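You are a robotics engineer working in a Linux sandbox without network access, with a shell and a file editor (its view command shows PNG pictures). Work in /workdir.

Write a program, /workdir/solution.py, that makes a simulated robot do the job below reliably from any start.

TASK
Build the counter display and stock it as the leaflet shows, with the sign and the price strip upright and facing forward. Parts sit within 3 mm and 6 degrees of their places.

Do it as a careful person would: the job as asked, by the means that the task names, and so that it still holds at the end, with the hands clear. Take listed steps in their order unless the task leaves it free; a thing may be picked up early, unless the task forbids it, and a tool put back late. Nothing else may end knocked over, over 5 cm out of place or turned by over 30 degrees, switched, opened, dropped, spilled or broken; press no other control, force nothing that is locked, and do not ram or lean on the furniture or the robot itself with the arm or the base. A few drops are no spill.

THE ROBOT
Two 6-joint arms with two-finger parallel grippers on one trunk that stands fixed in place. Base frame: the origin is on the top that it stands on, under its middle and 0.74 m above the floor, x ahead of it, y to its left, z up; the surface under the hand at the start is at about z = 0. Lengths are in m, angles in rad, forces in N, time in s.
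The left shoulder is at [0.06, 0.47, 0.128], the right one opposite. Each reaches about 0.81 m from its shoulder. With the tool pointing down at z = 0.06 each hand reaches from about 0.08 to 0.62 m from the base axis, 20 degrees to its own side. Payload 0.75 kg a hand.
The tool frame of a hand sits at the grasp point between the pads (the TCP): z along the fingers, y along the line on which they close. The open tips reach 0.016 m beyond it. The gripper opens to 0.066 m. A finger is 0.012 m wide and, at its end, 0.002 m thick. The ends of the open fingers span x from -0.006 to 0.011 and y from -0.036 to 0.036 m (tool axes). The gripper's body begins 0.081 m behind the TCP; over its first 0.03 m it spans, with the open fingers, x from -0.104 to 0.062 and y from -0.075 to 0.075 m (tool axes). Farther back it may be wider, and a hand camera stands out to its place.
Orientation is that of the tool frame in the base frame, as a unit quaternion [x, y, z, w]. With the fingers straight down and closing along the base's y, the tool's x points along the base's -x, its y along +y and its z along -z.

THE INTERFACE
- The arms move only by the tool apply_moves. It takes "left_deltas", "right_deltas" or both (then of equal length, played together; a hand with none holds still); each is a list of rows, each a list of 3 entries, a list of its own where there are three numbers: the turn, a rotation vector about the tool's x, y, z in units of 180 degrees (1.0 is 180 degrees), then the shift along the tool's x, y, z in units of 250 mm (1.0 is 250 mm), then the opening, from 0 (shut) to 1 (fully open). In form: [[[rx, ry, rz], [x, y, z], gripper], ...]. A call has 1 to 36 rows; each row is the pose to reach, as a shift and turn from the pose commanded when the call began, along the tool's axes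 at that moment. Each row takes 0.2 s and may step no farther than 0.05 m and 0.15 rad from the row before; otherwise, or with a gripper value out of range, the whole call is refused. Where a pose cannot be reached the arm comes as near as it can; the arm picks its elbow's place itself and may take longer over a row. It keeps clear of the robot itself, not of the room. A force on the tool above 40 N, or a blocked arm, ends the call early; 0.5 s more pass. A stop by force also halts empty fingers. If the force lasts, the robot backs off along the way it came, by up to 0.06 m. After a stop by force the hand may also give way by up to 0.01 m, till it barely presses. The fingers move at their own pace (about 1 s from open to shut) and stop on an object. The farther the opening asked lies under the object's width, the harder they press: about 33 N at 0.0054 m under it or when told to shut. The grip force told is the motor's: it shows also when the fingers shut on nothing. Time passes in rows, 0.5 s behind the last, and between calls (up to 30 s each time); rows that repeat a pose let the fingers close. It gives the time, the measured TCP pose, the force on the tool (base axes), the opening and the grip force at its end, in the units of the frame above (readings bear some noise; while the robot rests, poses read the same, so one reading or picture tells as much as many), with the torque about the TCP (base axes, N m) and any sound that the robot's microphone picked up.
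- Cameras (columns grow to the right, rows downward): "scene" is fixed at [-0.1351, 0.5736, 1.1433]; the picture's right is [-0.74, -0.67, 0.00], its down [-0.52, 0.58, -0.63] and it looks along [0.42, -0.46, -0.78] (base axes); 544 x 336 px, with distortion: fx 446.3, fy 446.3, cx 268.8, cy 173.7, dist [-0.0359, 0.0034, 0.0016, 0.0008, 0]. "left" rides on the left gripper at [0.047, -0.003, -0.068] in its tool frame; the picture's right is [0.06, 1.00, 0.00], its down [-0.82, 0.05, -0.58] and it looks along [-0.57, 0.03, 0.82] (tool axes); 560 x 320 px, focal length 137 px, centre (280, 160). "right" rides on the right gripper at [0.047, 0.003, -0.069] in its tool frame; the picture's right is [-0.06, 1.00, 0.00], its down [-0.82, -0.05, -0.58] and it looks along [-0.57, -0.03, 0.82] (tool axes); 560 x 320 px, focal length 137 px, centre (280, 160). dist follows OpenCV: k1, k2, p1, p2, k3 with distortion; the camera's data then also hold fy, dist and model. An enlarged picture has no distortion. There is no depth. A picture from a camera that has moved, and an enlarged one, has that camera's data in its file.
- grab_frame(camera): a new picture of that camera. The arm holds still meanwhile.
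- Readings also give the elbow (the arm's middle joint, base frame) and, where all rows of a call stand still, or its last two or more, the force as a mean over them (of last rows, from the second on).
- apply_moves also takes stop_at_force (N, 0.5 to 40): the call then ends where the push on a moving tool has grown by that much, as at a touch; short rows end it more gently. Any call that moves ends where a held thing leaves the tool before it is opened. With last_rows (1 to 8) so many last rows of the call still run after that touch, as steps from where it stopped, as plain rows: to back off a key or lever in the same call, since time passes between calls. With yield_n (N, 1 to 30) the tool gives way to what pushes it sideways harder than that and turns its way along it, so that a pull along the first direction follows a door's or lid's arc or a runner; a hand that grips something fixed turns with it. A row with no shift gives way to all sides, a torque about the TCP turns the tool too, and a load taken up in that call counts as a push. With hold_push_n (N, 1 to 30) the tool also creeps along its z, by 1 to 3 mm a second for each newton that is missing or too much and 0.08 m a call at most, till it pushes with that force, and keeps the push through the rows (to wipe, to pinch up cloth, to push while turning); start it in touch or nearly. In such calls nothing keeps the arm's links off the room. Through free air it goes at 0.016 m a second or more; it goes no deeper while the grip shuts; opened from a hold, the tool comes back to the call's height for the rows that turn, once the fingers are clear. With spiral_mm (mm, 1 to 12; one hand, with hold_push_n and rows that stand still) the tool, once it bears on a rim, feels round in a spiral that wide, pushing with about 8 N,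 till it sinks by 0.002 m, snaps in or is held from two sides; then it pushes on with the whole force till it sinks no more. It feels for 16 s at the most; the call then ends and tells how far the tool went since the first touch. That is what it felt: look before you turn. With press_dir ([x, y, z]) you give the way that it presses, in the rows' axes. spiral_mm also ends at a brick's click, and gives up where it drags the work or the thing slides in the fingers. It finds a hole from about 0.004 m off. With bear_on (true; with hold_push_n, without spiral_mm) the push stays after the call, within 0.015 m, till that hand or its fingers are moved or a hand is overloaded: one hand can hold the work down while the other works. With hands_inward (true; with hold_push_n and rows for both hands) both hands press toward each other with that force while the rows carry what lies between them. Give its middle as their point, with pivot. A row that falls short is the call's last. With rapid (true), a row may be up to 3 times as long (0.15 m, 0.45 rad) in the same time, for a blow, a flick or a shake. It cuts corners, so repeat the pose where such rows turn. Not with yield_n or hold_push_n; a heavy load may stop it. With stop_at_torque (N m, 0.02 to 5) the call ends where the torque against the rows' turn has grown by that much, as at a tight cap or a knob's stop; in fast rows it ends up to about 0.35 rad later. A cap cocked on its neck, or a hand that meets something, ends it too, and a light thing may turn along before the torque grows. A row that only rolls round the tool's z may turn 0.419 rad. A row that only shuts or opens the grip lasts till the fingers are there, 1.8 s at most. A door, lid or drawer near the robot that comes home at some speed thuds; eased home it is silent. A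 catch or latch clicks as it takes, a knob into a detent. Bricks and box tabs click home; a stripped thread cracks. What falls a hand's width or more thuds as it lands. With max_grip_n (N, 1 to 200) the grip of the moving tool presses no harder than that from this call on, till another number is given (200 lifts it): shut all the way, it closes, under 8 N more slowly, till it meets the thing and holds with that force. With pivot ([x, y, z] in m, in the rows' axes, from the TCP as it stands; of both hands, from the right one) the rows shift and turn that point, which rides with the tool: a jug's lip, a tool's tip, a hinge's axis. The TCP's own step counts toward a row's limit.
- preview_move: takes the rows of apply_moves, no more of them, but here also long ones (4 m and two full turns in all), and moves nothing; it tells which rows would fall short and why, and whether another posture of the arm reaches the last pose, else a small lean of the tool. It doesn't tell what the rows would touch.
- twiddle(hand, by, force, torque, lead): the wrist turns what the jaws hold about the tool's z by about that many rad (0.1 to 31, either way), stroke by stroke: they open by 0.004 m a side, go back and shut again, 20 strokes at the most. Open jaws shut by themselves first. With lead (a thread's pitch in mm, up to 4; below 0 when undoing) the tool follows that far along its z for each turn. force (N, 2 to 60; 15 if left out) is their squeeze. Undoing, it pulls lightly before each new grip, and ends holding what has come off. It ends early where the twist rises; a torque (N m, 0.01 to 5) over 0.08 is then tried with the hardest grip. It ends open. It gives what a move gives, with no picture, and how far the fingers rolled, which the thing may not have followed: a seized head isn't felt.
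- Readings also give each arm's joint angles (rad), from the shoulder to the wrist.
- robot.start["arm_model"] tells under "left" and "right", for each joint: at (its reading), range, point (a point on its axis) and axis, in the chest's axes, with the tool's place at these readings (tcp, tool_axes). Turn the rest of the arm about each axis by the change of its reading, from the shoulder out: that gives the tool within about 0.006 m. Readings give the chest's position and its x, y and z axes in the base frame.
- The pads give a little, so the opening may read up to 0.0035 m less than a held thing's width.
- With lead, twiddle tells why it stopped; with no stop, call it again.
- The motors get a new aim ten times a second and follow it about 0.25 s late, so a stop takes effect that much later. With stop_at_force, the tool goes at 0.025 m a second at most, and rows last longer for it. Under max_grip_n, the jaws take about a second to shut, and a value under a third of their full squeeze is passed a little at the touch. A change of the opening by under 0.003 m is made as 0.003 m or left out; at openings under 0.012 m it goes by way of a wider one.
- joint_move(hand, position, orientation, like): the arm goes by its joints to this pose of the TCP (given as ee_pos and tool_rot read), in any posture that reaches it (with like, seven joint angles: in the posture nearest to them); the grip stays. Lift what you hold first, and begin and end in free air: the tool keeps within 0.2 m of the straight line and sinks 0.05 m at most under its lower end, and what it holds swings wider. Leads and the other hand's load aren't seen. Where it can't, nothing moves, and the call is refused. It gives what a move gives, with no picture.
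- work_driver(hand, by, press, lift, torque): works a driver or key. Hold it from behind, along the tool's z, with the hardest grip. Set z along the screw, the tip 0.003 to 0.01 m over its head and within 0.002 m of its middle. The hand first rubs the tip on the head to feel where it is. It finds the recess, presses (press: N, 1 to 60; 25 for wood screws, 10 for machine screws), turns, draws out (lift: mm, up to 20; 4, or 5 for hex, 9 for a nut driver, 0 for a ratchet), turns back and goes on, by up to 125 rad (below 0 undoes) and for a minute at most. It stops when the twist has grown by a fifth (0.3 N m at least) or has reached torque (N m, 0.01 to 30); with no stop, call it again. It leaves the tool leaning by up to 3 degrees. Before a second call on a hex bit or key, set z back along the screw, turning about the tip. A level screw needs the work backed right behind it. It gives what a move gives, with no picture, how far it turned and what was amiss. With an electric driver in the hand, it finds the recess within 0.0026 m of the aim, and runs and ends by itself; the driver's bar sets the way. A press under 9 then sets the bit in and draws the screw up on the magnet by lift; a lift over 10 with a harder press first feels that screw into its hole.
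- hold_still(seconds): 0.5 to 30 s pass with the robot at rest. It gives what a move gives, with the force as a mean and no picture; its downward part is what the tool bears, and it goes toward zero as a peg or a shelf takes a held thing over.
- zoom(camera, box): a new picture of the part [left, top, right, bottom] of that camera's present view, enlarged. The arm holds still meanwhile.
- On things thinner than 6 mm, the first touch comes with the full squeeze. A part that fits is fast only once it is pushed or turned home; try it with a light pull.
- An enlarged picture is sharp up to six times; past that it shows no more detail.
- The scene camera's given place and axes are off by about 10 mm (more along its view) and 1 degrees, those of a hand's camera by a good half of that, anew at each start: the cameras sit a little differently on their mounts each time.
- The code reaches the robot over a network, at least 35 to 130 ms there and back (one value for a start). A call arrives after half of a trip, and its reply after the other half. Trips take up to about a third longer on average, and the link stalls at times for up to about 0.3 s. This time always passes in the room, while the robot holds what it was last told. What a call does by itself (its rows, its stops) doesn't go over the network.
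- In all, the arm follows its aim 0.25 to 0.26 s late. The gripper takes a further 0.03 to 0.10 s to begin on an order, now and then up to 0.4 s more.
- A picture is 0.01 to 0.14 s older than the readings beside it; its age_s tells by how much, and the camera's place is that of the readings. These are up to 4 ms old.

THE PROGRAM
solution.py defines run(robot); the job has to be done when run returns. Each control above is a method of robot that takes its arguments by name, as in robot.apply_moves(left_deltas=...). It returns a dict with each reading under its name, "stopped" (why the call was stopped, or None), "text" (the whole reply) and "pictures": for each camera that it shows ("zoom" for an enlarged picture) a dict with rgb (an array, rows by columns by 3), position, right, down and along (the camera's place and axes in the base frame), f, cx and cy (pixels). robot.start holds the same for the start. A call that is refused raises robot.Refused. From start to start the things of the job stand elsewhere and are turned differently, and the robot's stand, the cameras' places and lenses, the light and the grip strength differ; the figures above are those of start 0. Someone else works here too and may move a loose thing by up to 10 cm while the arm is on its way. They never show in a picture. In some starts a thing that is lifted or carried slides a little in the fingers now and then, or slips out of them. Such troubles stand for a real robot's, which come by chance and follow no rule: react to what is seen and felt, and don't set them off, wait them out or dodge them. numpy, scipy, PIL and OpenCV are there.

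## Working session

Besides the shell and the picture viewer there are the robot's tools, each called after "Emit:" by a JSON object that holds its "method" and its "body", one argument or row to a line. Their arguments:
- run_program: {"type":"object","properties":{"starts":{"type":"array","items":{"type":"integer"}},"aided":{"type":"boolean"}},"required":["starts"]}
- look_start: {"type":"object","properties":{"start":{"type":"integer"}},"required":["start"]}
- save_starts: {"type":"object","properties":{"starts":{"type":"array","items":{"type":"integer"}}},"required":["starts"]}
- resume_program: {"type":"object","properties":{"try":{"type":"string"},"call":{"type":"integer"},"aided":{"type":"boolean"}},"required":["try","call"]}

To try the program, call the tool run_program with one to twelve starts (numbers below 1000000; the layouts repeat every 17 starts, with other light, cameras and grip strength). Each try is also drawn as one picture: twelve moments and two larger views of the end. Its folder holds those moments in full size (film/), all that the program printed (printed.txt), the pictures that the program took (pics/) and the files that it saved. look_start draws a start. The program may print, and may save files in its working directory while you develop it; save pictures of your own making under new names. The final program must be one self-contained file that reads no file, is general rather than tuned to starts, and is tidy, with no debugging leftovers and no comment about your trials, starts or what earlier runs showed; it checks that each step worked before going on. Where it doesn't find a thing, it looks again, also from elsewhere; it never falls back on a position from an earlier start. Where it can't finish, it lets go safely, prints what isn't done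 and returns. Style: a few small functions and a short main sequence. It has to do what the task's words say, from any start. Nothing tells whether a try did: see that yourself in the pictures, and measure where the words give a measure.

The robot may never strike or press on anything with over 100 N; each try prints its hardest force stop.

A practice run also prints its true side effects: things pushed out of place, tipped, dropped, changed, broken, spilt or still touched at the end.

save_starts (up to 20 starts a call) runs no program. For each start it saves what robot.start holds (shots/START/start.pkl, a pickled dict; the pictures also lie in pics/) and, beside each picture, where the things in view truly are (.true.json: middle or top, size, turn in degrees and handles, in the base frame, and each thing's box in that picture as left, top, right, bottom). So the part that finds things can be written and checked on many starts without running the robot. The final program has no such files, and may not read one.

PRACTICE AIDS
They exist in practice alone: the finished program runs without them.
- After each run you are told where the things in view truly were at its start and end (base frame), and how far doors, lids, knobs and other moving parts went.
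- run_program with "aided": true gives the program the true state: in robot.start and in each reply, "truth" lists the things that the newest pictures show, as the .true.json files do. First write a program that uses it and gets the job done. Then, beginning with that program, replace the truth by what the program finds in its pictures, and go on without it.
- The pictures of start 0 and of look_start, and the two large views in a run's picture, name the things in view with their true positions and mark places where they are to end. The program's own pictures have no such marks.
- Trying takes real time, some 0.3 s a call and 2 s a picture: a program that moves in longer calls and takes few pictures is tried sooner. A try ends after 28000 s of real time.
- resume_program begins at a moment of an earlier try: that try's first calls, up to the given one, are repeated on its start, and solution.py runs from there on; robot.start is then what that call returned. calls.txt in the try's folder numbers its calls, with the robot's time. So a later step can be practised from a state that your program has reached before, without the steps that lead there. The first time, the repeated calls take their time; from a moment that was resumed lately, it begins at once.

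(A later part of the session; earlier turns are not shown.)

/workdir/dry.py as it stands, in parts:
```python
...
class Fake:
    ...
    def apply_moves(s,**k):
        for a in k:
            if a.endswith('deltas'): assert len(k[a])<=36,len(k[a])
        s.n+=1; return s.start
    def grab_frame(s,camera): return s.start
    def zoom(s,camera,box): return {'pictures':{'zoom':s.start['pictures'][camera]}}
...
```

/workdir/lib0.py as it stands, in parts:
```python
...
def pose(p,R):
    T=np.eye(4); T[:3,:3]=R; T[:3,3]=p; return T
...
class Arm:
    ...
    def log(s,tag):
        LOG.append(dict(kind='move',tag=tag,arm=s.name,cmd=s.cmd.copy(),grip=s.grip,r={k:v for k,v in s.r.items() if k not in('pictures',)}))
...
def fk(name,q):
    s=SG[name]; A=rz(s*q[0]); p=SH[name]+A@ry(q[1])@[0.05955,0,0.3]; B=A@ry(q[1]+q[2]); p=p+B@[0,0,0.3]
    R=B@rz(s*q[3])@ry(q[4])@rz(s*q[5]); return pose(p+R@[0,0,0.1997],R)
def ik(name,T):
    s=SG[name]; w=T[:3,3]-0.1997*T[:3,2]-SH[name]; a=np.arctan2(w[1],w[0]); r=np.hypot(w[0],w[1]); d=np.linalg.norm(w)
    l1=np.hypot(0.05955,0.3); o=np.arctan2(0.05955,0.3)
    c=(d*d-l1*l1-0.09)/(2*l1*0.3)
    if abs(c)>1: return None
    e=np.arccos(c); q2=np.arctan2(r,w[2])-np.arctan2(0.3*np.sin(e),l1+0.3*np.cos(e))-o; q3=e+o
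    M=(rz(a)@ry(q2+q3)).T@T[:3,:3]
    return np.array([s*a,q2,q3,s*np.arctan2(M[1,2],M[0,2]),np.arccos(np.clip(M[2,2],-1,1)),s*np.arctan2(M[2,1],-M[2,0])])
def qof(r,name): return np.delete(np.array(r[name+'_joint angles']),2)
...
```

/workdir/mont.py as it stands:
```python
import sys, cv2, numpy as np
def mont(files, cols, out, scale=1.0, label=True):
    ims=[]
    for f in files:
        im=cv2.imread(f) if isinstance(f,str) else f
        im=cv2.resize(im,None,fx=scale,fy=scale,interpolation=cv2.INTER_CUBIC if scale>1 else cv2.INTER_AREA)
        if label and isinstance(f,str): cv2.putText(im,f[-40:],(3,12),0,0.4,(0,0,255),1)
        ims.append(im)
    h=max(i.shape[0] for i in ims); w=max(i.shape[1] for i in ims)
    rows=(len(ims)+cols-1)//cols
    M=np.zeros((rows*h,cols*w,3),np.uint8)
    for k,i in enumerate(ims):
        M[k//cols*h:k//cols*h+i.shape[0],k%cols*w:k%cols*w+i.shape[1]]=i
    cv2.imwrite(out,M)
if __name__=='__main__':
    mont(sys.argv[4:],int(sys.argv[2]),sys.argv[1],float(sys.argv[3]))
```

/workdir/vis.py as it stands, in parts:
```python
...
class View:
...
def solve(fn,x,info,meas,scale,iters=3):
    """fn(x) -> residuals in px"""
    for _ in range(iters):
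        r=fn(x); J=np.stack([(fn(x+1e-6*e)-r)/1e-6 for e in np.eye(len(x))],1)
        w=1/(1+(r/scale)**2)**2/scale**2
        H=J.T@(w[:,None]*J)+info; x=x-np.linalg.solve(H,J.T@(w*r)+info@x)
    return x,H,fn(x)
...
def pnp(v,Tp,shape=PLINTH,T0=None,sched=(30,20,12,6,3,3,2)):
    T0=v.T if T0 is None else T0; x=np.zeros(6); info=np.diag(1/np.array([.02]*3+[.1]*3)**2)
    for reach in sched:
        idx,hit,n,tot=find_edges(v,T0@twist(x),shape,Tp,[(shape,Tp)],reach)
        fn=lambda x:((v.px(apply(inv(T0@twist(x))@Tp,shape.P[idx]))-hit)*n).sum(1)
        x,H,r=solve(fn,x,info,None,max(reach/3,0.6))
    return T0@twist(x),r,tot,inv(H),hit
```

```bash
cd /workdir; python3 - <<'E'
from lib0 import *
import glob
np.set_printoptions(precision=1,suppress=True,linewidth=200)
L=pickle.load(open(sorted(glob.glob('runs/*'))[-1]+'/log.pkl','rb'))
q0=ik('right',L[1]['cmd'])
for k,e in enumerate(L[1:56]):
    Tt=pose(e['r']['right_ee_pos'],Rot.from_quat(e['r']['right_tool_rot']).as_matrix())
    if k<4 or k%2==0: print(e['tag'],e['r']['t'],'cmd',(ik('right',e['cmd'])-q0)*1000,'q',(qof(e['r'],'right')-q0)*1000,'p',(Tt[:3,3]-L[1]['cmd'][:3,3])*1000,e['r']['right_ft_force'])
E
D=$(ls -d runs/* | tail -1); python3 mont.py tmp/a.png 2 1.4 $(ls $D/pics/0[0-9][0-9]_{zoom,right}.png | sort | sed -n '2,3p;6,9p')
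```

```text
jump 4.1 cmd [0. 0. 0. 0. 0. 0.] q [-3.1 35.7 -2.9  1.1  9.4  5.9] p [  0.5  -0.8 -15.2] [4.7, 6.3, 0.7]
still 5.7 cmd [0. 0. 0. 0. 0. 0.] q [-1.1 33.7 -0.9  1.1  7.4  3.9] p [  0.3  -0.7 -15.2] [4.7, 5.6, 0.6]
still 11.2 cmd [0. 0. 0. 0. 0. 0.] q [-1.1 31.7  1.1  1.1  5.4  3.9] p [ -0.4  -1.  -14.7] [4.3, 4.8, -0.3]
stair 12.0 cmd [ 0.  0.  0. -0. -0.  0.] q [-1.1 31.7  1.1  1.1  5.4  3.9] p [ -0.4  -1.  -14.7] [3.1, 4.1, 0.9]
stair 12.8 cmd [ 1.   3.  -1.5  2.   2.   2. ] q [ 0.9 31.7  3.1 -0.9  5.4  3.9] p [ -0.7  -0.8 -14.6] [3.3, 5.2, 0.2]
stair 14.4 cmd [ 3.   9.  -4.5  6.   6.   6. ] q [ 3.9 30.7  3.1  8.1  5.4  5.9] p [ -3.    0.6 -14.7] [-0.1, -1.0, -2.3]
stair 16.0 cmd [ 5.  15.  -7.5 10.  10.  10. ] q [ 3.9 30.7  3.1  8.1  5.4  5.9] p [ -3.1   0.7 -14.4] [0.2, 0.9, 0.0]
stair 17.6 cmd [  7.   21.  -10.5  14.   14.   14. ] q [ 3.9 30.7  1.1 13.1 12.4 10.9] p [ -4.2   0.2 -15. ] [-1.0, -1.5, -1.7]
stair 19.2 cmd [  9.   27.  -13.5  18.   18.   18. ] q [ 7.9 30.7  1.1 18.1 14.4 12.9] p [ -6.    1.1 -14.9] [-1.2, -2.0, 0.2]
stair 20.8 cmd [ 11.   33.  -16.5  22.   22.   22. ] q [ 9.9 31.7 -2.9 23.1 23.4 19.9] p [ -7.4   1.7 -15.1] [-2.9, -4.0, 0.8]
stair 22.4 cmd [ 12.  36. -18.  24.  24.  24.] q [ 9.9 38.7 -7.9 22.1 24.4 19.9] p [ -7.    2.6 -16.7] [-2.9, -4.8, -1.2]
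stair 23.9 cmd [ 10.  30. -15.  20.  20.  20.] q [10.9 38.7 -7.9 22.1 24.4 20.9] p [ -7.    2.9 -16.5] [-2.5, -3.5, -0.9]
stair 25.5 cmd [  8.  24. -12.  16.  16.  16.] q [ 9.9 38.7 -7.9 18.1 21.4 13.9] p [ -6.1   2.8 -16. ] [-0.2, 2.2, 0.7]
stair 27.0 cmd [ 6. 18. -9. 12. 12. 12.] q [ 5.9 38.7 -7.9 18.1 16.4 10.9] p [ -4.2   2.6 -16.1] [2.2, 4.2, 1.4]
stair 28.6 cmd [ 4. 12. -6.  8.  8.  8.] q [ 2.9 38.7 -5.9 15.1 14.4  3.9] p [ -2.9   1.6 -16.1] [3.1, 5.7, 1.0]
stair 30.2 cmd [ 2.  6. -3.  4.  4.  4.] q [ 2.9 38.7 -5.9  4.1 12.4  8.9] p [ -1.6   0.9 -15.8] [3.9, 4.5, 0.5]
stair 31.7 cmd [ 0.  0.  0. -0. -0.  0.] q [-1.1 35.7  1.1  8.1  4.4 -5.1] p [ -0.7   0.  -16. ] [3.0, 5.9, 0.1]
stair 33.3 cmd [-2. -6.  3. -4. -4. -4.] q [-1.1 30.7  1.1 -2.9  4.4  0.9] p [  0.5  -1.  -13.8] [3.6, 4.9, -0.8]
stair 34.9 cmd [ -4. -12.   6.  -8.  -8.  -8.] q [-3.1 23.7  6.1 -7.9 -4.6 -8.1] p [  1.7  -1.6 -11.8] [4.8, 7.2, 0.5]
stair 36.4 cmd [ -6. -18.   9. -12. -12. -12.] q [-6.1 17.7  6.1 -7.9 -6.6 -8.1] p [ 2.6 -2.3 -9.3] [3.5, 6.3, 1.1]
stair 38.0 cmd [ -8. -24.  12. -16. -16. -16.] q [ -6.1  10.7  11.1 -14.9 -11.6 -13.1] p [ 3.1 -3.2 -7.7] [3.6, 7.1, 0.0]
stair 39.5 cmd [-10. -30.  15. -20. -20. -20.] q [ -8.1   5.7  13.1 -12.9 -11.6 -19.1] p [ 3.9 -4.2 -6.2] [3.3, 5.4, 0.8]
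stair 41.1 cmd [-12. -36.  18. -24. -24. -24.] q [-11.1   2.7  15.1 -18.9 -15.6 -27.1] p [ 5.2 -5.1 -4.7] [2.8, 5.0, 0.0]
stair 42.6 cmd [-11.  -33.   16.5 -22.  -22.  -22. ] q [-11.1   2.7  15.1 -18.9 -15.6 -27.1] p [ 5.3 -5.3 -4.6] [4.0, 6.0, 0.7]
stair 44.2 cmd [ -9.  -27.   13.5 -18.  -18.  -18. ] q [-11.1   0.7  16.1 -18.9 -18.6 -22.1] p [ 5.  -5.2 -4.7] [3.7, 4.0, 0.9]
stair 45.7 cmd [ -7.  -21.   10.5 -14.  -14.  -14. ] q [ -8.1   0.7  18.1 -18.9 -16.6 -17.1] p [ 3.5 -4.5 -4.8] [2.9, 2.6, -0.4]
stair 47.3 cmd [ -5.  -15.    7.5 -10.  -10.  -10. ] q [ -4.1   0.7  16.1 -11.9  -8.6  -6.1] p [ 1.  -4.6 -5.4] [-2.2, -3.0, -2.7]
stair 48.9 cmd [-3.  -9.   4.5 -6.  -6.  -6. ] q [-3.1  0.7 16.1 -0.9 -8.6 -8.1] p [-0.5 -3.2 -5.2] [-2.6, -2.9, -1.9]
stair 50.4 cmd [-1.  -3.   1.5 -2.  -2.  -2. ] q [-3.1  0.7 13.1 -0.9 -1.6 -8.1] p [-0.7 -3.4 -5.1] [-2.8, -6.0, -2.5]
 53.6 cmd [-257.2 -305.   370.8  163.1  347.9  356.8] q [-256.1 -282.3  367.1  163.1  346.4  347.9] p [ -69.2 -179.1  -34.9] [4.6, 4.5, 0.1]
```

View /workdir/tmp/a.png

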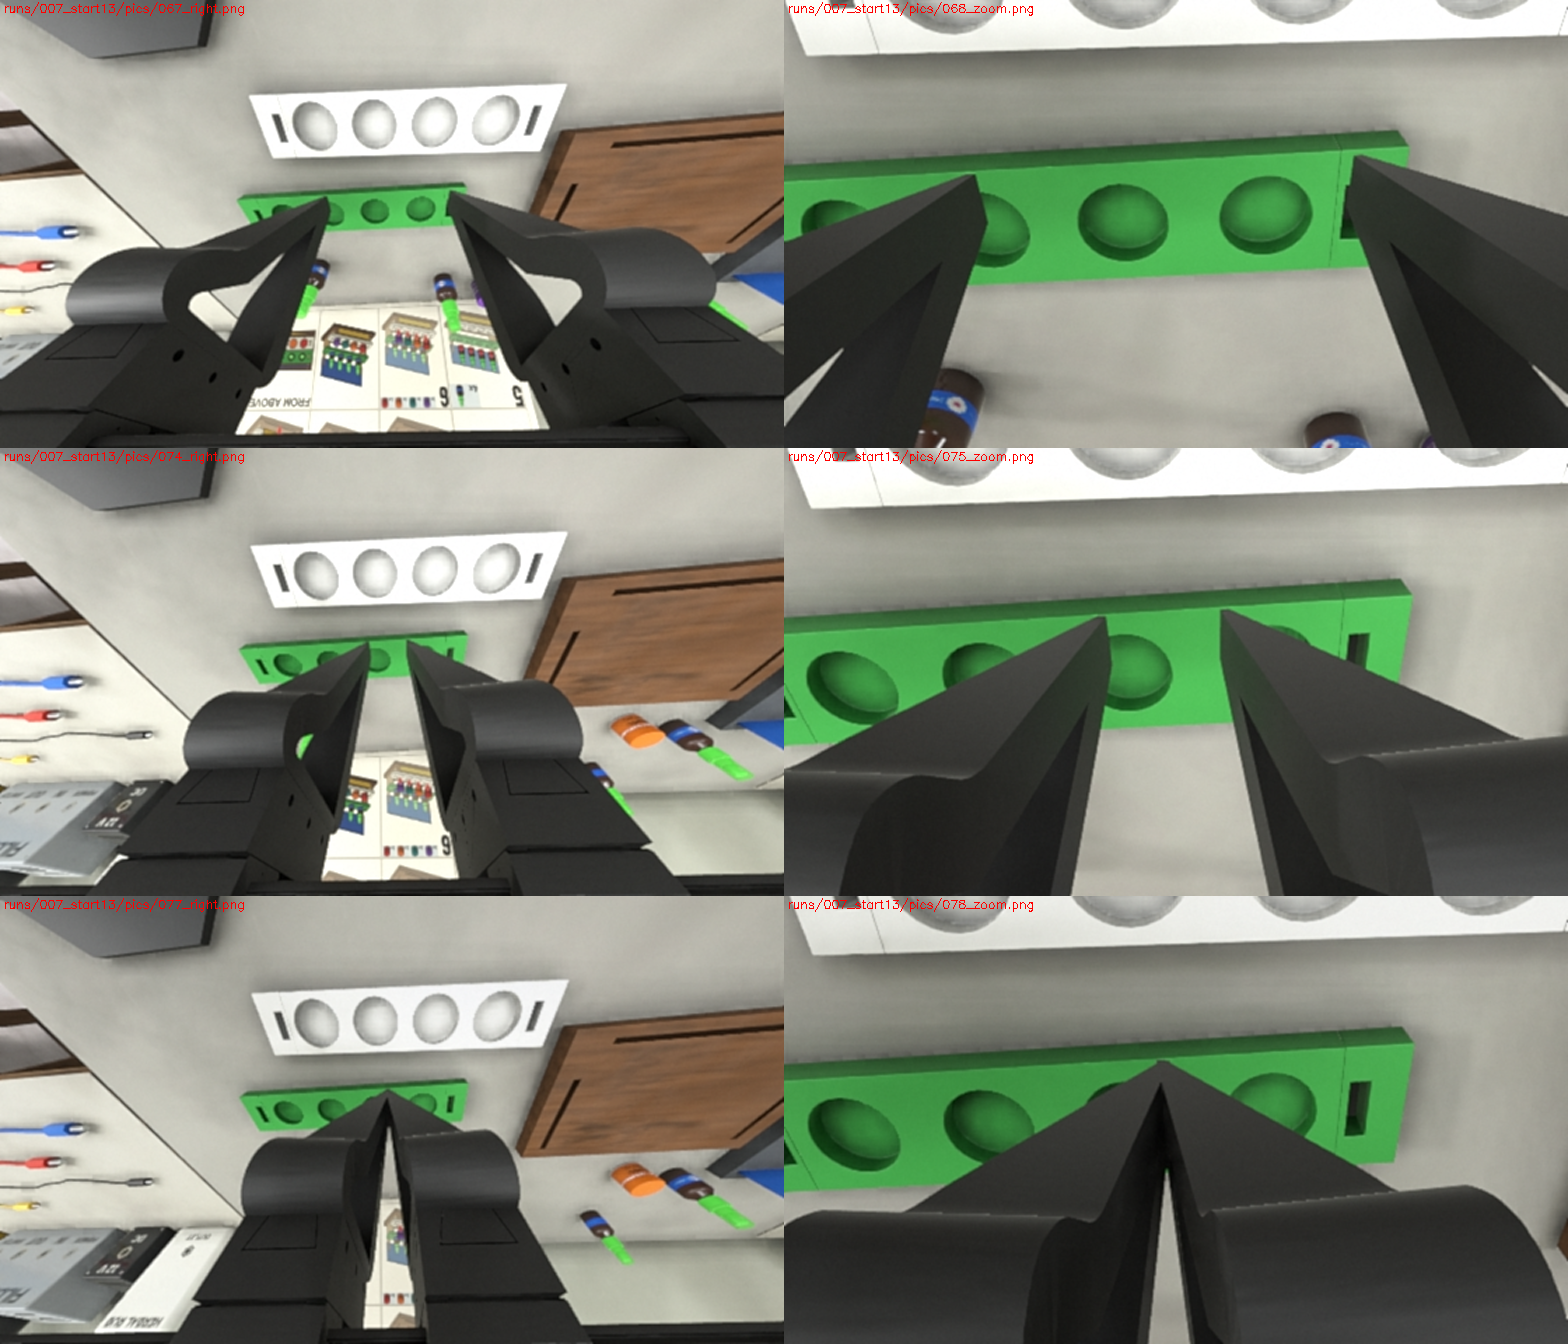

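```bash
cd /workdir; cat >> lib0.py <<'E'
def jac(n,q):
    T=fk(n,q); J=[]
    for e in np.eye(6):
        T2=fk(n,q+1e-6*e); J.append(np.r_[T2[:3,3]-T[:3,3],Rot.from_matrix(T2[:3,:3]@T[:3,:3].T).as_rotvec()]/1e-6)
    return np.array(J).T
E
python3 - <<'E'
from lib0 import *
np.set_printoptions(precision=1,suppress=True,linewidth=250)
L=[e for e in pickle.load(open('runs/007_start13/log.pkl','rb')) if e['tag']=='stair']
E=np.array([qof(e['r'],'right')-ik('right',e['cmd']) for e in L])
tau=np.array([jac('right',qof(e['r'],'right')).T@np.r_[e['r']['right_ft_force'],e['r']['right_torque']] for e in L])
for j in range(6):
    c=np.polyfit(E[:,j],tau[:,j],1); print(j,'kp',c.round(2),'res',np.std(tau[:,j]-np.polyval(c,E[:,j])).round(3)); print('  ',(E[:,j]*1000).round().astype(int))
E
```

```text
0 kp [76.7  0.1] res 0.273
   [-1  0  2  1  0 -1 -2 -3 -2 -1  0 -1 -2 -2  0  1  1  2  1  0  1 -1  0  1  2 -1  0  1  0  1  2  0  1  2  1  2  1  1  1  0 -1 -2 -3 -1 -2  1  1  0 -1 -2  1]
1 kp [-4.6  0.3] res 0.338
   [32 29 25 22 19 16 13 10  7  4  2 -1  3  3  6  9 12 15 18 21 24 27 30 33 33 36 35 37 34 36 37 36 36 35 37 36 36 39 39 36 31 28 25 22 19 16 13 10  7  4  4]
2 kp [235.2  -1.5] res 0.84
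   [ 1  5  6  8  9 11 10 12 13 15 12 14 12 10  9  7  6  4  3  1  0  0 -1 -3  3  1  0 -2 -1  0 -1 -3  0 -1 -2 -2 -1 -3 -3 -1  1  3  4  8  9  9 10 12 12 12 13]
3 kp [ 7.8 -0. ] res 0.098
   [ 1 -3 -7  2  0 -2  1 -1  6  0 -2  1 -2 -2  0  2  4  2  4  6  6  7 -2  0  4  8 -1  1  8  0  2  4  1  1  3  7  3  5  5  3  1 -1 -1 -5  4 -2 -5  5  3  1 -1]
4 kp [-122.7    0. ] res 0.705
   [ 5  3  1 -1 -3 -5  0 -2 -2 -4  1  1  0  0  2  4  6  5  7  4  4  6  6  8  2  4  6  8  6  3  5  5  2  4  6  8  6  8  8  6  1 -1 -1 -3 -5  1 -1 -3 -5  0 -2]
5 kp [0.2 0. ] res 0.031
   [ 4  2  5  0 -2 -4 -5 -3 -5 -5 -6 -2 -4 -4 -1  1  2 -2 -1 -1 -4 -4  1  5 -3 -5  3  5 -6  0  2  4  4  3 -1  1 -2 -3 -3 -5 -7 -4 -6 -3 -8  4  3 -2 -4 -6 -5]
```

```bash
cd /workdir
cat > core.py <<'E'
import pickle
import numpy as np, cv2
from scipy.optimize import least_squares
from scipy.spatial import ConvexHull
from scipy.spatial.transform import Rotation as Rot
inv=np.linalg.inv; norm=np.linalg.norm
LOG=[]
def save(): pickle.dump(LOG,open('log.pkl','wb'))
def pose(p=(0,0,0),R=np.eye(3)):
    T=np.eye(4); T[:3,:3]=R; T[:3,3]=p; return T
def apply(T,P): return np.asarray(P,float)@T[:3,:3].T+T[:3,3]
def twist(x): return pose(x[:3],cv2.Rodrigues(np.array(x[3:],float))[0])
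def untwist(T): return np.r_[T[:3,3],Rot.from_matrix(T[:3,:3]).as_rotvec()]
def rx(a): c,s=np.cos(a),np.sin(a); return np.array([[1,0,0],[0,c,-s],[0,s,c]])
def ry(a): c,s=np.cos(a),np.sin(a); return np.array([[c,0,s],[0,1,0],[-s,0,c]])
def rz(a): c,s=np.cos(a),np.sin(a); return np.array([[c,-s,0],[s,c,0],[0,0,1]])
DEG=np.pi/180
def lean(az,tilt,roll=0): return rz(az*DEG)@ry(np.pi-tilt*DEG)@rz(roll*DEG)
def shifted(T,d): return pose(d)@T
def camera_pose(p):
    U,_,V=np.linalg.svd(np.stack([p['right'],p['down'],p['along']],1)); return pose(p['position'],U@V)
UPPER=np.array([0.05955,0,0.3]); FORE=0.3; HAND=0.1997
class Arm:
    def __init__(s,robot,name):
        s.robot,s.name=robot,name; s.sign=1 if name=='right' else -1
        m=robot.start['arm_model'][name]; s.shoulder=np.array(m['point'][1])+[0,0,0.128]
        s.q=np.delete(m['at'],2); s.mount=inv(s.fk(s.q))@camera_pose(robot.start['pictures'][name])
        s.set_errors(np.zeros(18)); s.grip=1.0; s.views=[]
        s.lag=np.array([[-1,-2,-3,-2,0,-2],[1,30,9,2,4,2]])*1e-3; s.take(robot.start); s.aim=s.q.copy()
    def set_errors(s,x): s.err=x; s.offsets=x[:6]; s.base=twist(x[6:12]); s.eye=s.mount@twist(x[12:])
    def fk(s,q):
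        A=rz(s.sign*q[0]); B=A@ry(q[1]+q[2]); R=B@rz(s.sign*q[3])@ry(q[4])@rz(s.sign*q[5])
        return pose(s.shoulder+A@ry(q[1])@UPPER+FORE*B[:,2]+HAND*R[:,2],R)
    def ik(s,T):
        w=T[:3,3]-HAND*T[:3,2]-s.shoulder; a=np.arctan2(w[1],w[0]); l=norm(UPPER); o=np.arctan2(UPPER[0],UPPER[2])
        c=(w@w-l*l-FORE**2)/(2*l*FORE)
        if abs(c)>1: return None
        e=np.arccos(c); q2=np.arctan2(np.hypot(w[0],w[1]),w[2])-np.arctan2(FORE*np.sin(e),l+FORE*np.cos(e))-o
        M=(rz(a)@ry(q2+e+o)).T@T[:3,:3]
        return np.array([s.sign*a,q2,e+o,s.sign*np.arctan2(M[1,2],M[0,2]),np.arccos(np.clip(M[2,2],-1,1)),s.sign*np.arctan2(M[2,1],-M[2,0])])
    def refine(s,q,T,sd):
        gap=lambda q:untwist(inv(T)@s.fk(q))/sd
        r=gap(q); J=np.stack([(gap(q+1e-6*e)-r)/1e-6 for e in np.eye(6)],1)
        return q-np.linalg.solve(J.T@J+np.eye(6)/5e-4**2,J.T@r)
    def take(s,r):
        s.reply=r; n=s.name; T=pose(r[n+'_ee_pos'],Rot.from_quat(r[n+'_tool_rot']).as_matrix())
        s.q=s.refine(np.delete(r[n+'_joint angles'],2),T,np.array([1e-4]*3+[1e-3]*3)); s.width=r[n+'_grip_width']
    def tool(s,q=None): return s.base@s.fk((s.q if q is None else q)+s.offsets)
    def joints(s,T):
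        q=s.ik(inv(s.base)@T); return None if q is None else q-s.offsets
    def sync(s):
        T=s.fk(s.aim)
        s.take(s.robot.joint_move(hand=s.name,position=T[:3,3].tolist(),orientation=Rot.from_matrix(T[:3,:3]).as_quat().tolist(),like=np.insert(s.aim,2,0).tolist()))
    def rows(s,aims):
        A=inv(s.fk(s.aim)); out=[]
        for q in aims:
            x=untwist(A@s.fk(q)); out.append([(x[3:]/np.pi).tolist(),(x[:3]/0.25).tolist(),float(s.grip)])
        return out
    def send(s,aims,**kw):
        for k in range(0,len(aims),36):
            part=aims[k:k+36]; r=s.robot.apply_moves(**{s.name+'_deltas':s.rows(part)},**kw); s.take(r); s.aim=part[-1].copy()
            LOG.append(dict(kind='move',arm=s.name,aim=s.aim.copy(),q=s.q.copy(),r={k:v for k,v in r.items() if k not in('pictures','text')}))
            if r['stopped'] or 'out of reach' in r['text']:
                print('STOP',r['stopped'],[v for k,v in r.items() if 'reach' in k]); s.aim=s.q-s.lag.mean(0); return False
        return True
    def follow(s,path,hold=0,**kw):
        aims=[]; at=s.q.copy(); aim=s.aim.copy(); way=np.zeros(6); run=np.zeros(6)
        for q in path:
            d=q-at; go=np.abs(d)>6e-4; sg=np.sign(d)
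            run=np.where(go,np.where(sg==way,run,0)+np.abs(d),run); way=np.where(go,sg,way)
            aim=np.where(go,q-np.where(d>0,s.lag[0],s.lag[1]),aim); at=np.where(go,q,at); aims.append(aim)
        ok=s.send(aims+aims[-1:]*hold,**kw); s.way,s.run=way,run
        return ok
    def learn(s):
        e=s.q-s.aim
        for j in np.flatnonzero(s.run>0.008):
            k=int(s.way[j]<0); s.lag[k,j]+=(0.7 if j in (1,2) else 0.2)*(e[j]-s.lag[k,j])
    def line(s,T,step=0.025,turn=0.09,start=None):
        A=s.tool() if start is None else start; x=untwist(inv(A)@T); n=int(max(1,np.ceil(norm(x[:3])/step),np.ceil(norm(x[3:])/turn)))
        return [s.joints(A@twist(x*k/n)) for k in range(1,n+1)]
    def swing(s,q,step=0.03,turn=0.1):
        n=1
        while True:
            path=[s.q+(q-s.q)*k/n for k in range(n+1)]; Ts=[s.fk(p) for p in path]; xs=[untwist(inv(a)@b) for a,b in zip(Ts,Ts[1:])]
            if all(norm(x[:3])<step and norm(x[3:])<turn for x in xs): return path[1:]
            n+=1+n//6
    def go(s,T,**kw):
        ok=s.follow(s.line(T,**kw),hold=1)
        if ok: s.learn()
        return ok
    def fly(s,T):
        ok=s.follow(s.swing(s.joints(T)),hold=1)
        if ok: s.learn()
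        return ok
    def jaws(s,g,**kw): s.grip=g; s.send([s.aim],**kw)
    def look(s,X=None,k=1,tag=''):
        if X is None: p=s.robot.grab_frame(camera=s.name)['pictures'][s.name]
        else:
            P=apply(inv(s.tool()@s.eye),X); u,v=np.clip([280,160]+137.3*P[:2]/P[2],[280/k,160/k],[560-280/k,320-160/k])
            p=s.robot.zoom(camera=s.name,box=[u-280/k,v-160/k,u+280/k,v+160/k])['pictures']['zoom']
        v=View(p,None if X is None else s.white); s.white=v.white
        v.q=s.refine(s.q,v.T@inv(s.mount),np.array([1e-4]*3+[2e-4]*3)); v.T=s.tool(v.q)@s.eye
        LOG.append(dict(kind='pic',arm=s.name,tag=tag,pic=p,q=v.q,T=v.T,white=v.white,tool=s.tool(v.q),eye=s.eye,width=s.width))
        return v
    def calibrate(s):
        sd=np.array([.03]*6+[.008]*3+[.01]*3+[.007,.007,.012]+[.01]*3)
        def res(x):
            s.set_errors(x); return np.concatenate([x/sd]+[W@untwist(inv(s.tool(q)@s.eye)@T) for q,T,W in s.views])
        x=least_squares(res,s.err,x_scale=sd).x; return res(x)[18:]
E
sed -n '/^COL=/,$p' vis.py > vis2.py
cat > exp.py <<'E'
def thing(robot,name): return [np.array(t['centre']) for t in robot.start['truth'] if t['name']==name]
def calib(A,Tp):
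    sg=A.sign
    for az,tilt,roll,d in ((0,0,0,.3),(50,5,-70,.3),(45,25,-150,.27),(70,40,-100,.24),(20,15,0,.25),(40,30,90,.27),(0,10,70,.3)):
        R=lean(az*sg,tilt,roll*sg); ray=R@[-0.2,0,1]; ray/=norm(ray)
        p=Tp[:3,3]-ray*d-R@A.mount[:3,3]; p[2]=max(p[2],0.2); p[1]-=0.05*sg
        q=A.joints(pose(p,R))
        while q is None or q[2]<0.6: p[1]-=0.02*sg; q=A.joints(pose(p,R))
        if not A.fly(pose(p,R)): A.sync()
        v=A.look(tag='cal'); T,r,tot,C,hit=pnp(v,Tp,sched=(30,20,12,6,3,3,2) if len(A.views)<3 else (12,6,3,2))
        good=(np.abs(r)<0.7).sum(); e=untwist(inv(v.T)@T)
        print(A.name,good,tot,(e[:3]*1000).round(1),(e[3:]/DEG).round(1))
        if good>0.55*tot:
            A.views.append((v.q,T,np.linalg.cholesky(inv(C+np.diag([4e-4]*3+[2e-3]*3)**2)).T)); A.calibrate()
    print((A.err[:6]/DEG).round(1),(A.err[6:]*1000).round(1))
def run(robot):
    L=Arm(robot,'left'); R=Arm(robot,'right'); L.sync(); R.sync()
    P=thing(robot,'display plinth')[0]; Tp=pose(P*[1,1,0])
    L.fly(pose([0.3,0.4,0.25],lean(0,0))); calib(R,Tp); R.fly(pose([0.3,-0.35,0.25],lean(0,0))); calib(L,Tp)
    S=min(thing(robot,'stepped side'),key=lambda c:c[0])
    G=pose(S+[0,0.008,-0.005],lean(90,20))
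    L.fly(G@pose([0,0,-0.13])); L.jaws(0.5); L.look(tag='pre'); L.go(G@pose([0,0,-0.03])); L.look(tag='pre'); L.go(G); L.look(tag='pre')
    L.jaws(0); print('width',L.width,untwist(inv(G)@L.tool()).round(4)); L.look(tag='held'); L.go(shifted(G,[0,0,0.14])); L.look(tag='held')
    H=pose([0.33,0.1,0.2],lean(0,20)); L.fly(H); L.look(tag='held')
    for p,Rr in (([0.33,-0.06,0.22],lean(90,50)),([0.25,-0.08,0.24],lean(70,55))):
        R.fly(pose(p,Rr)); R.look(tag='obs'); R.look(H[:3,3],3,tag='obs'); R.look(H[:3,3]+[0,0,.12],2,tag='obs'); R.look(H[:3,3]+[0,0,-0.05],4,tag='obs')
    LOG.append(dict(kind='end',L=L.tool(),lerr=L.err,rerr=R.err))
    save()
E
cat core.py vis2.py exp.py > solution.py; python3 - <<'E'
from solution import *
import json
class F: pass
for s in (0,5,13):
    f=F(); f.start=pickle.load(open(f'shots/{s}/start.pkl','rb'))
    for n in ('left','right'): print(untwist(Arm(f,n).mount).round(4))
E
```

```text
[ 0.0468 -0.0026 -0.0684 -0.4917 -0.4612  1.4589]
[ 0.045   0.0028 -0.0682 -0.4705 -0.498   1.5754]
[ 0.0467 -0.0026 -0.0684 -0.4892 -0.4619  1.4579]
[ 0.0457  0.002  -0.0682 -0.4681 -0.4992  1.5743]
[ 0.0473 -0.0025 -0.0682 -0.4891 -0.4603  1.4582]
[ 0.0461  0.0038 -0.0681 -0.4677 -0.4972  1.5746]
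```

Emit:
{"method": "run_program", "body": {
  "starts": [13],
  "aided": true
}}

```text
start 13: the program ran to its end; ended at 89 s after 55 calls; force stops 0; side effects: display side is still touched; picture: runs/008_start13/film.png
truly, at the start (base frame, m): stepped side middle [0.301, 0.261, 0.076], turned 0.0 degrees; stepped side middle [0.371, 0.261, 0.076], turned 0.0 degrees; blue header sign middle [0.441, 0.265, 0.047], turned -90.0 degrees; yellow price strip middle [0.241, 0.265, 0.022], turned -90.0 degrees; white step board middle [0.224, -0.284, 0.007], turned -93.0 degrees; green step board middle [0.307, -0.345, 0.007], turned -91.0 degrees; red balm jar middle [0.08, -0.274, 0.017], turned -157.0 degrees; sealed spray middle [0.574, 0.037, 0.039], turned 55.0 degrees; orange balm jar middle [0.448, 0.027, 0.017], turned 4.0 degrees; sealed spray middle [0.443, -0.234, 0.039], turned -64.0 degrees; teal balm jar middle [0.435, -0.488, 0.017], turned 34.0 degrees; sealed spray middle [0.462, 0.099, 0.039], turned -90.0 degrees; purple balm jar middle [0.456, -0.173, 0.017], turned -83.0 degrees; sealed spray middle [0.4, -0.414, 0.039], turned -135.0 degrees; display plinth middle [0.316, -0.02, 0.01], turned -90.0 degrees; display leaflet middle [0.594, -0.339, 0.133], turned -89.0 degrees
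truly, at the end (base frame, m): stepped side middle [0.321, 0.099, 0.207], turned -90.0 degrees; stepped side middle [0.371, 0.261, 0.076], turned 0.0 degrees; blue header sign middle [0.441, 0.265, 0.047], turned -90.0 degrees; yellow price strip middle [0.241, 0.265, 0.022], turned -90.0 degrees; white step board middle [0.224, -0.284, 0.007], turned -93.0 degrees; green step board middle [0.307, -0.345, 0.007], turned -91.0 degrees; red balm jar middle [0.08, -0.274, 0.017], turned -157.0 degrees; sealed spray middle [0.574, 0.037, 0.039], turned 55.0 degrees; orange balm jar middle [0.448, 0.027, 0.017], turned 4.0 degrees; sealed spray middle [0.443, -0.234, 0.039], turned -64.0 degrees; teal balm jar middle [0.435, -0.488, 0.017], turned 34.0 degrees; sealed spray middle [0.462, 0.099, 0.039], turned -90.0 degrees; purple balm jar middle [0.456, -0.173, 0.017], turned -83.0 degrees; sealed spray middle [0.4, -0.414, 0.039], turned -135.0 degrees; display plinth middle [0.316, -0.02, 0.01], turned -90.0 degrees
right 415 424 [  7.4  -4.8 -14.1] [-1.8 -0.9  2.2]
right 230 424 [-3.6  0.9 -1.5] [1.1 0.4 0.1]
right 333 424 [-1.2  1.7 -2.5] [ 0.7  0.7 -0. ]
right 249 434 [ 4.1  0.6 -1.4] [ 0.1 -0.3 -0.2]
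right 378 427 [1.7 3.4 0.3] [ 0.7 -0.2 -0.1]
right 365 390 [ 0.4 -0.4 -1.6] [-0.1  0.1  0.1]
right 268 283 [-3.4  0.3  1.4] [0.  0.7 0.4]
[-0.1  1.1 -1.  -1.6 -0.9  1.6] [ -8.6   3.8  -0.7   4.9  -4.9  -6.1   1.5   1.9 -15.8   5.1   1.    4.3]
left 412 424 [ 2.5 -5.3 10.7] [-0.8 -1.7  1.3]
left 305 424 [3.6 2.8 2. ] [0.2 0.2 0.2]
left 407 424 [ 1.6 -1.2 -0.7] [ 0.2 -0.1 -0.1]
left 266 434 [ 0.3  1.8 -0.3] [0.5 0.1 0.1]
left 400 427 [-1.2  1.5 -0.1] [0.3 0.2 0.1]
left 340 344 [-1.4 -1.9 -2.9] [-0.4  0.2  0.1]
left 279 279 [-1.2  0.6 -0.6] [0.  0.1 0.1]
[ 0.   0.6 -0.8 -0.5 -0.5 -2.1] [-4.4 -2.6 -0.6 -2.4  0.4  2.9  4.6 -2.4 10.1  1.6 -1.3  3.5]
width 0.0048 [-0.0003 -0.0006  0.0004 -0.0007  0.0014 -0.    ]
```

```bash
cd /workdir; cat > showlog.py <<'E'
import sys,pickle,glob,cv2,numpy as np
from mont import mont
run=sys.argv[1]; run=sorted(glob.glob('runs/*'))[-1] if run=='last' else glob.glob('runs/'+run+'*')[0]
L=[e for e in pickle.load(open(run+'/log.pkl','rb')) if e['kind']=='pic']
tags=sys.argv[2].split(','); ims=[]
for i,e in enumerate(L):
    if e['tag'] in tags or str(i) in tags:
        im=e['pic']['rgb'][...,::-1].copy(); cv2.putText(im,f"{i} {e['tag']}",(3,14),0,0.5,(0,0,255),1); ims.append(im)
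mont(ims,int(sys.argv[3]),'tmp/a.png',float(sys.argv[4]))
E
python3 showlog.py last 14,16,19,20,21,22,23,25,26 3 1
```

```text
(no output)
```

View /workdir/tmp/a.png

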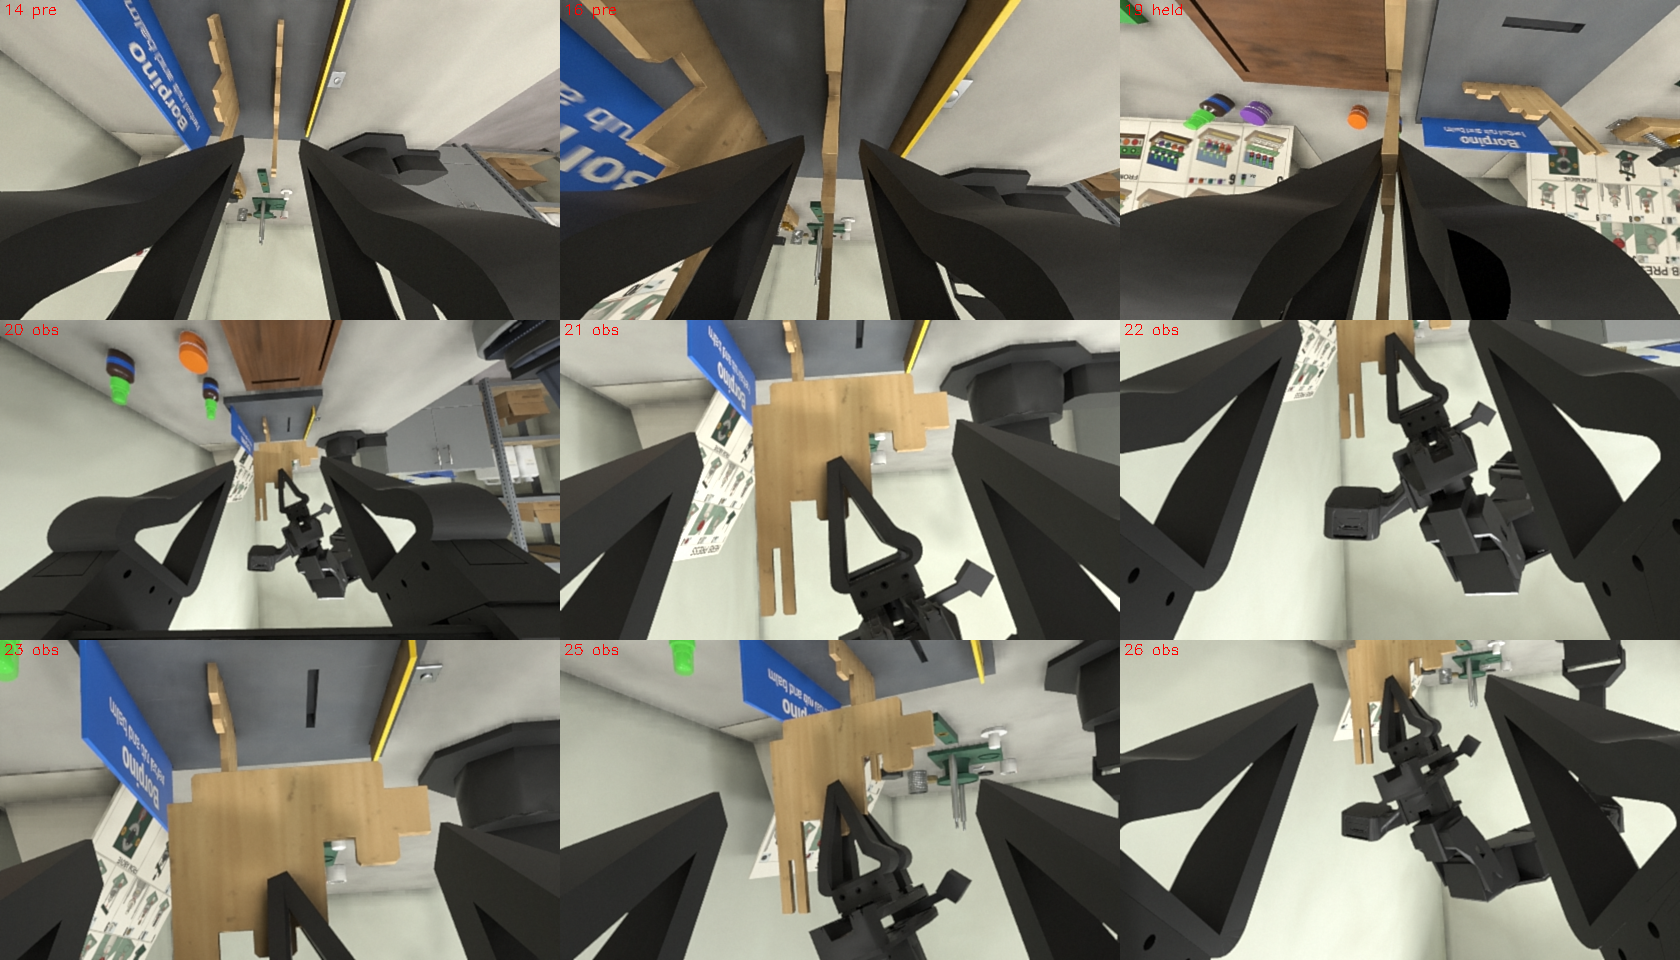

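```bash
cd /workdir; cat > rect.py <<'E'
from core import *
def rectify(e,F,ur,vr,res,grid=0.01):
    """F: frame whose x is picture right and z is picture up"""
    p=e['pic']; us=np.arange(ur[0],ur[1],res); vs=np.arange(vr[1],vr[0],-res)
    X=np.stack(np.broadcast_arrays(us[None,:],0,vs[:,None]),-1); Pc=apply(inv(e['T'])@F,X)
    uv=([p['cx'],p['cy']]+p['f']*Pc[...,:2]/Pc[...,2:]-0.5).astype(np.float32)
    im=cv2.remap(p['rgb'],uv[...,0],uv[...,1],cv2.INTER_CUBIC)[...,::-1].copy(); g=im.copy()
    for u in np.arange(np.ceil(ur[0]/grid)*grid,ur[1],grid):
        x=int(round((u-ur[0])/res)); cv2.line(g,(x,0),(x,len(vs)),(255,0,0),1); cv2.putText(im,'%d'%round(u*1000),(x+2,12),0,0.4,(0,0,255),1)
    for v in np.arange(np.ceil(vr[0]/grid)*grid,vr[1],grid):
        y=int(round((vr[1]-v)/res)); cv2.line(g,(0,y),(len(us),y),(255,0,0),1); cv2.putText(im,'%d'%round(v*1000),(2,y-2),0,0.4,(0,0,255),1)
    return cv2.addWeighted(im,0.7,g,0.3,0)
E
python3 - <<'E'
from rect import *
A=pickle.load(open('runs/008_start13/log.pkl','rb')); L=[e for e in A if e['kind']=='pic']; Lt=A[-1]['L']; print(Lt.round(4))
F=pose([0.321,0.099-0.003,0.207-0.072])
a=rectify(L[21],F,(-.075,.075),(-.01,.16),0.0002); b=rectify(L[23],F,(-.075,.075),(-.01,.16),0.0002)
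cv2.imwrite('tmp/a.png',np.hstack([a,b]))
F=Lt@pose([0,0,0],np.diag([1.,-1,-1]))
cv2.imwrite('tmp/b.png',rectify(L[22],F,(-.14,.14),(-.03,.27),0.0004,0.02))
E
```

```text
[[-0.9392 -0.0067  0.3433  0.3305]
 [-0.0081  1.     -0.0026  0.1002]
 [-0.3432 -0.0052 -0.9392  0.2008]
 [ 0.      0.      0.      1.    ]]
```

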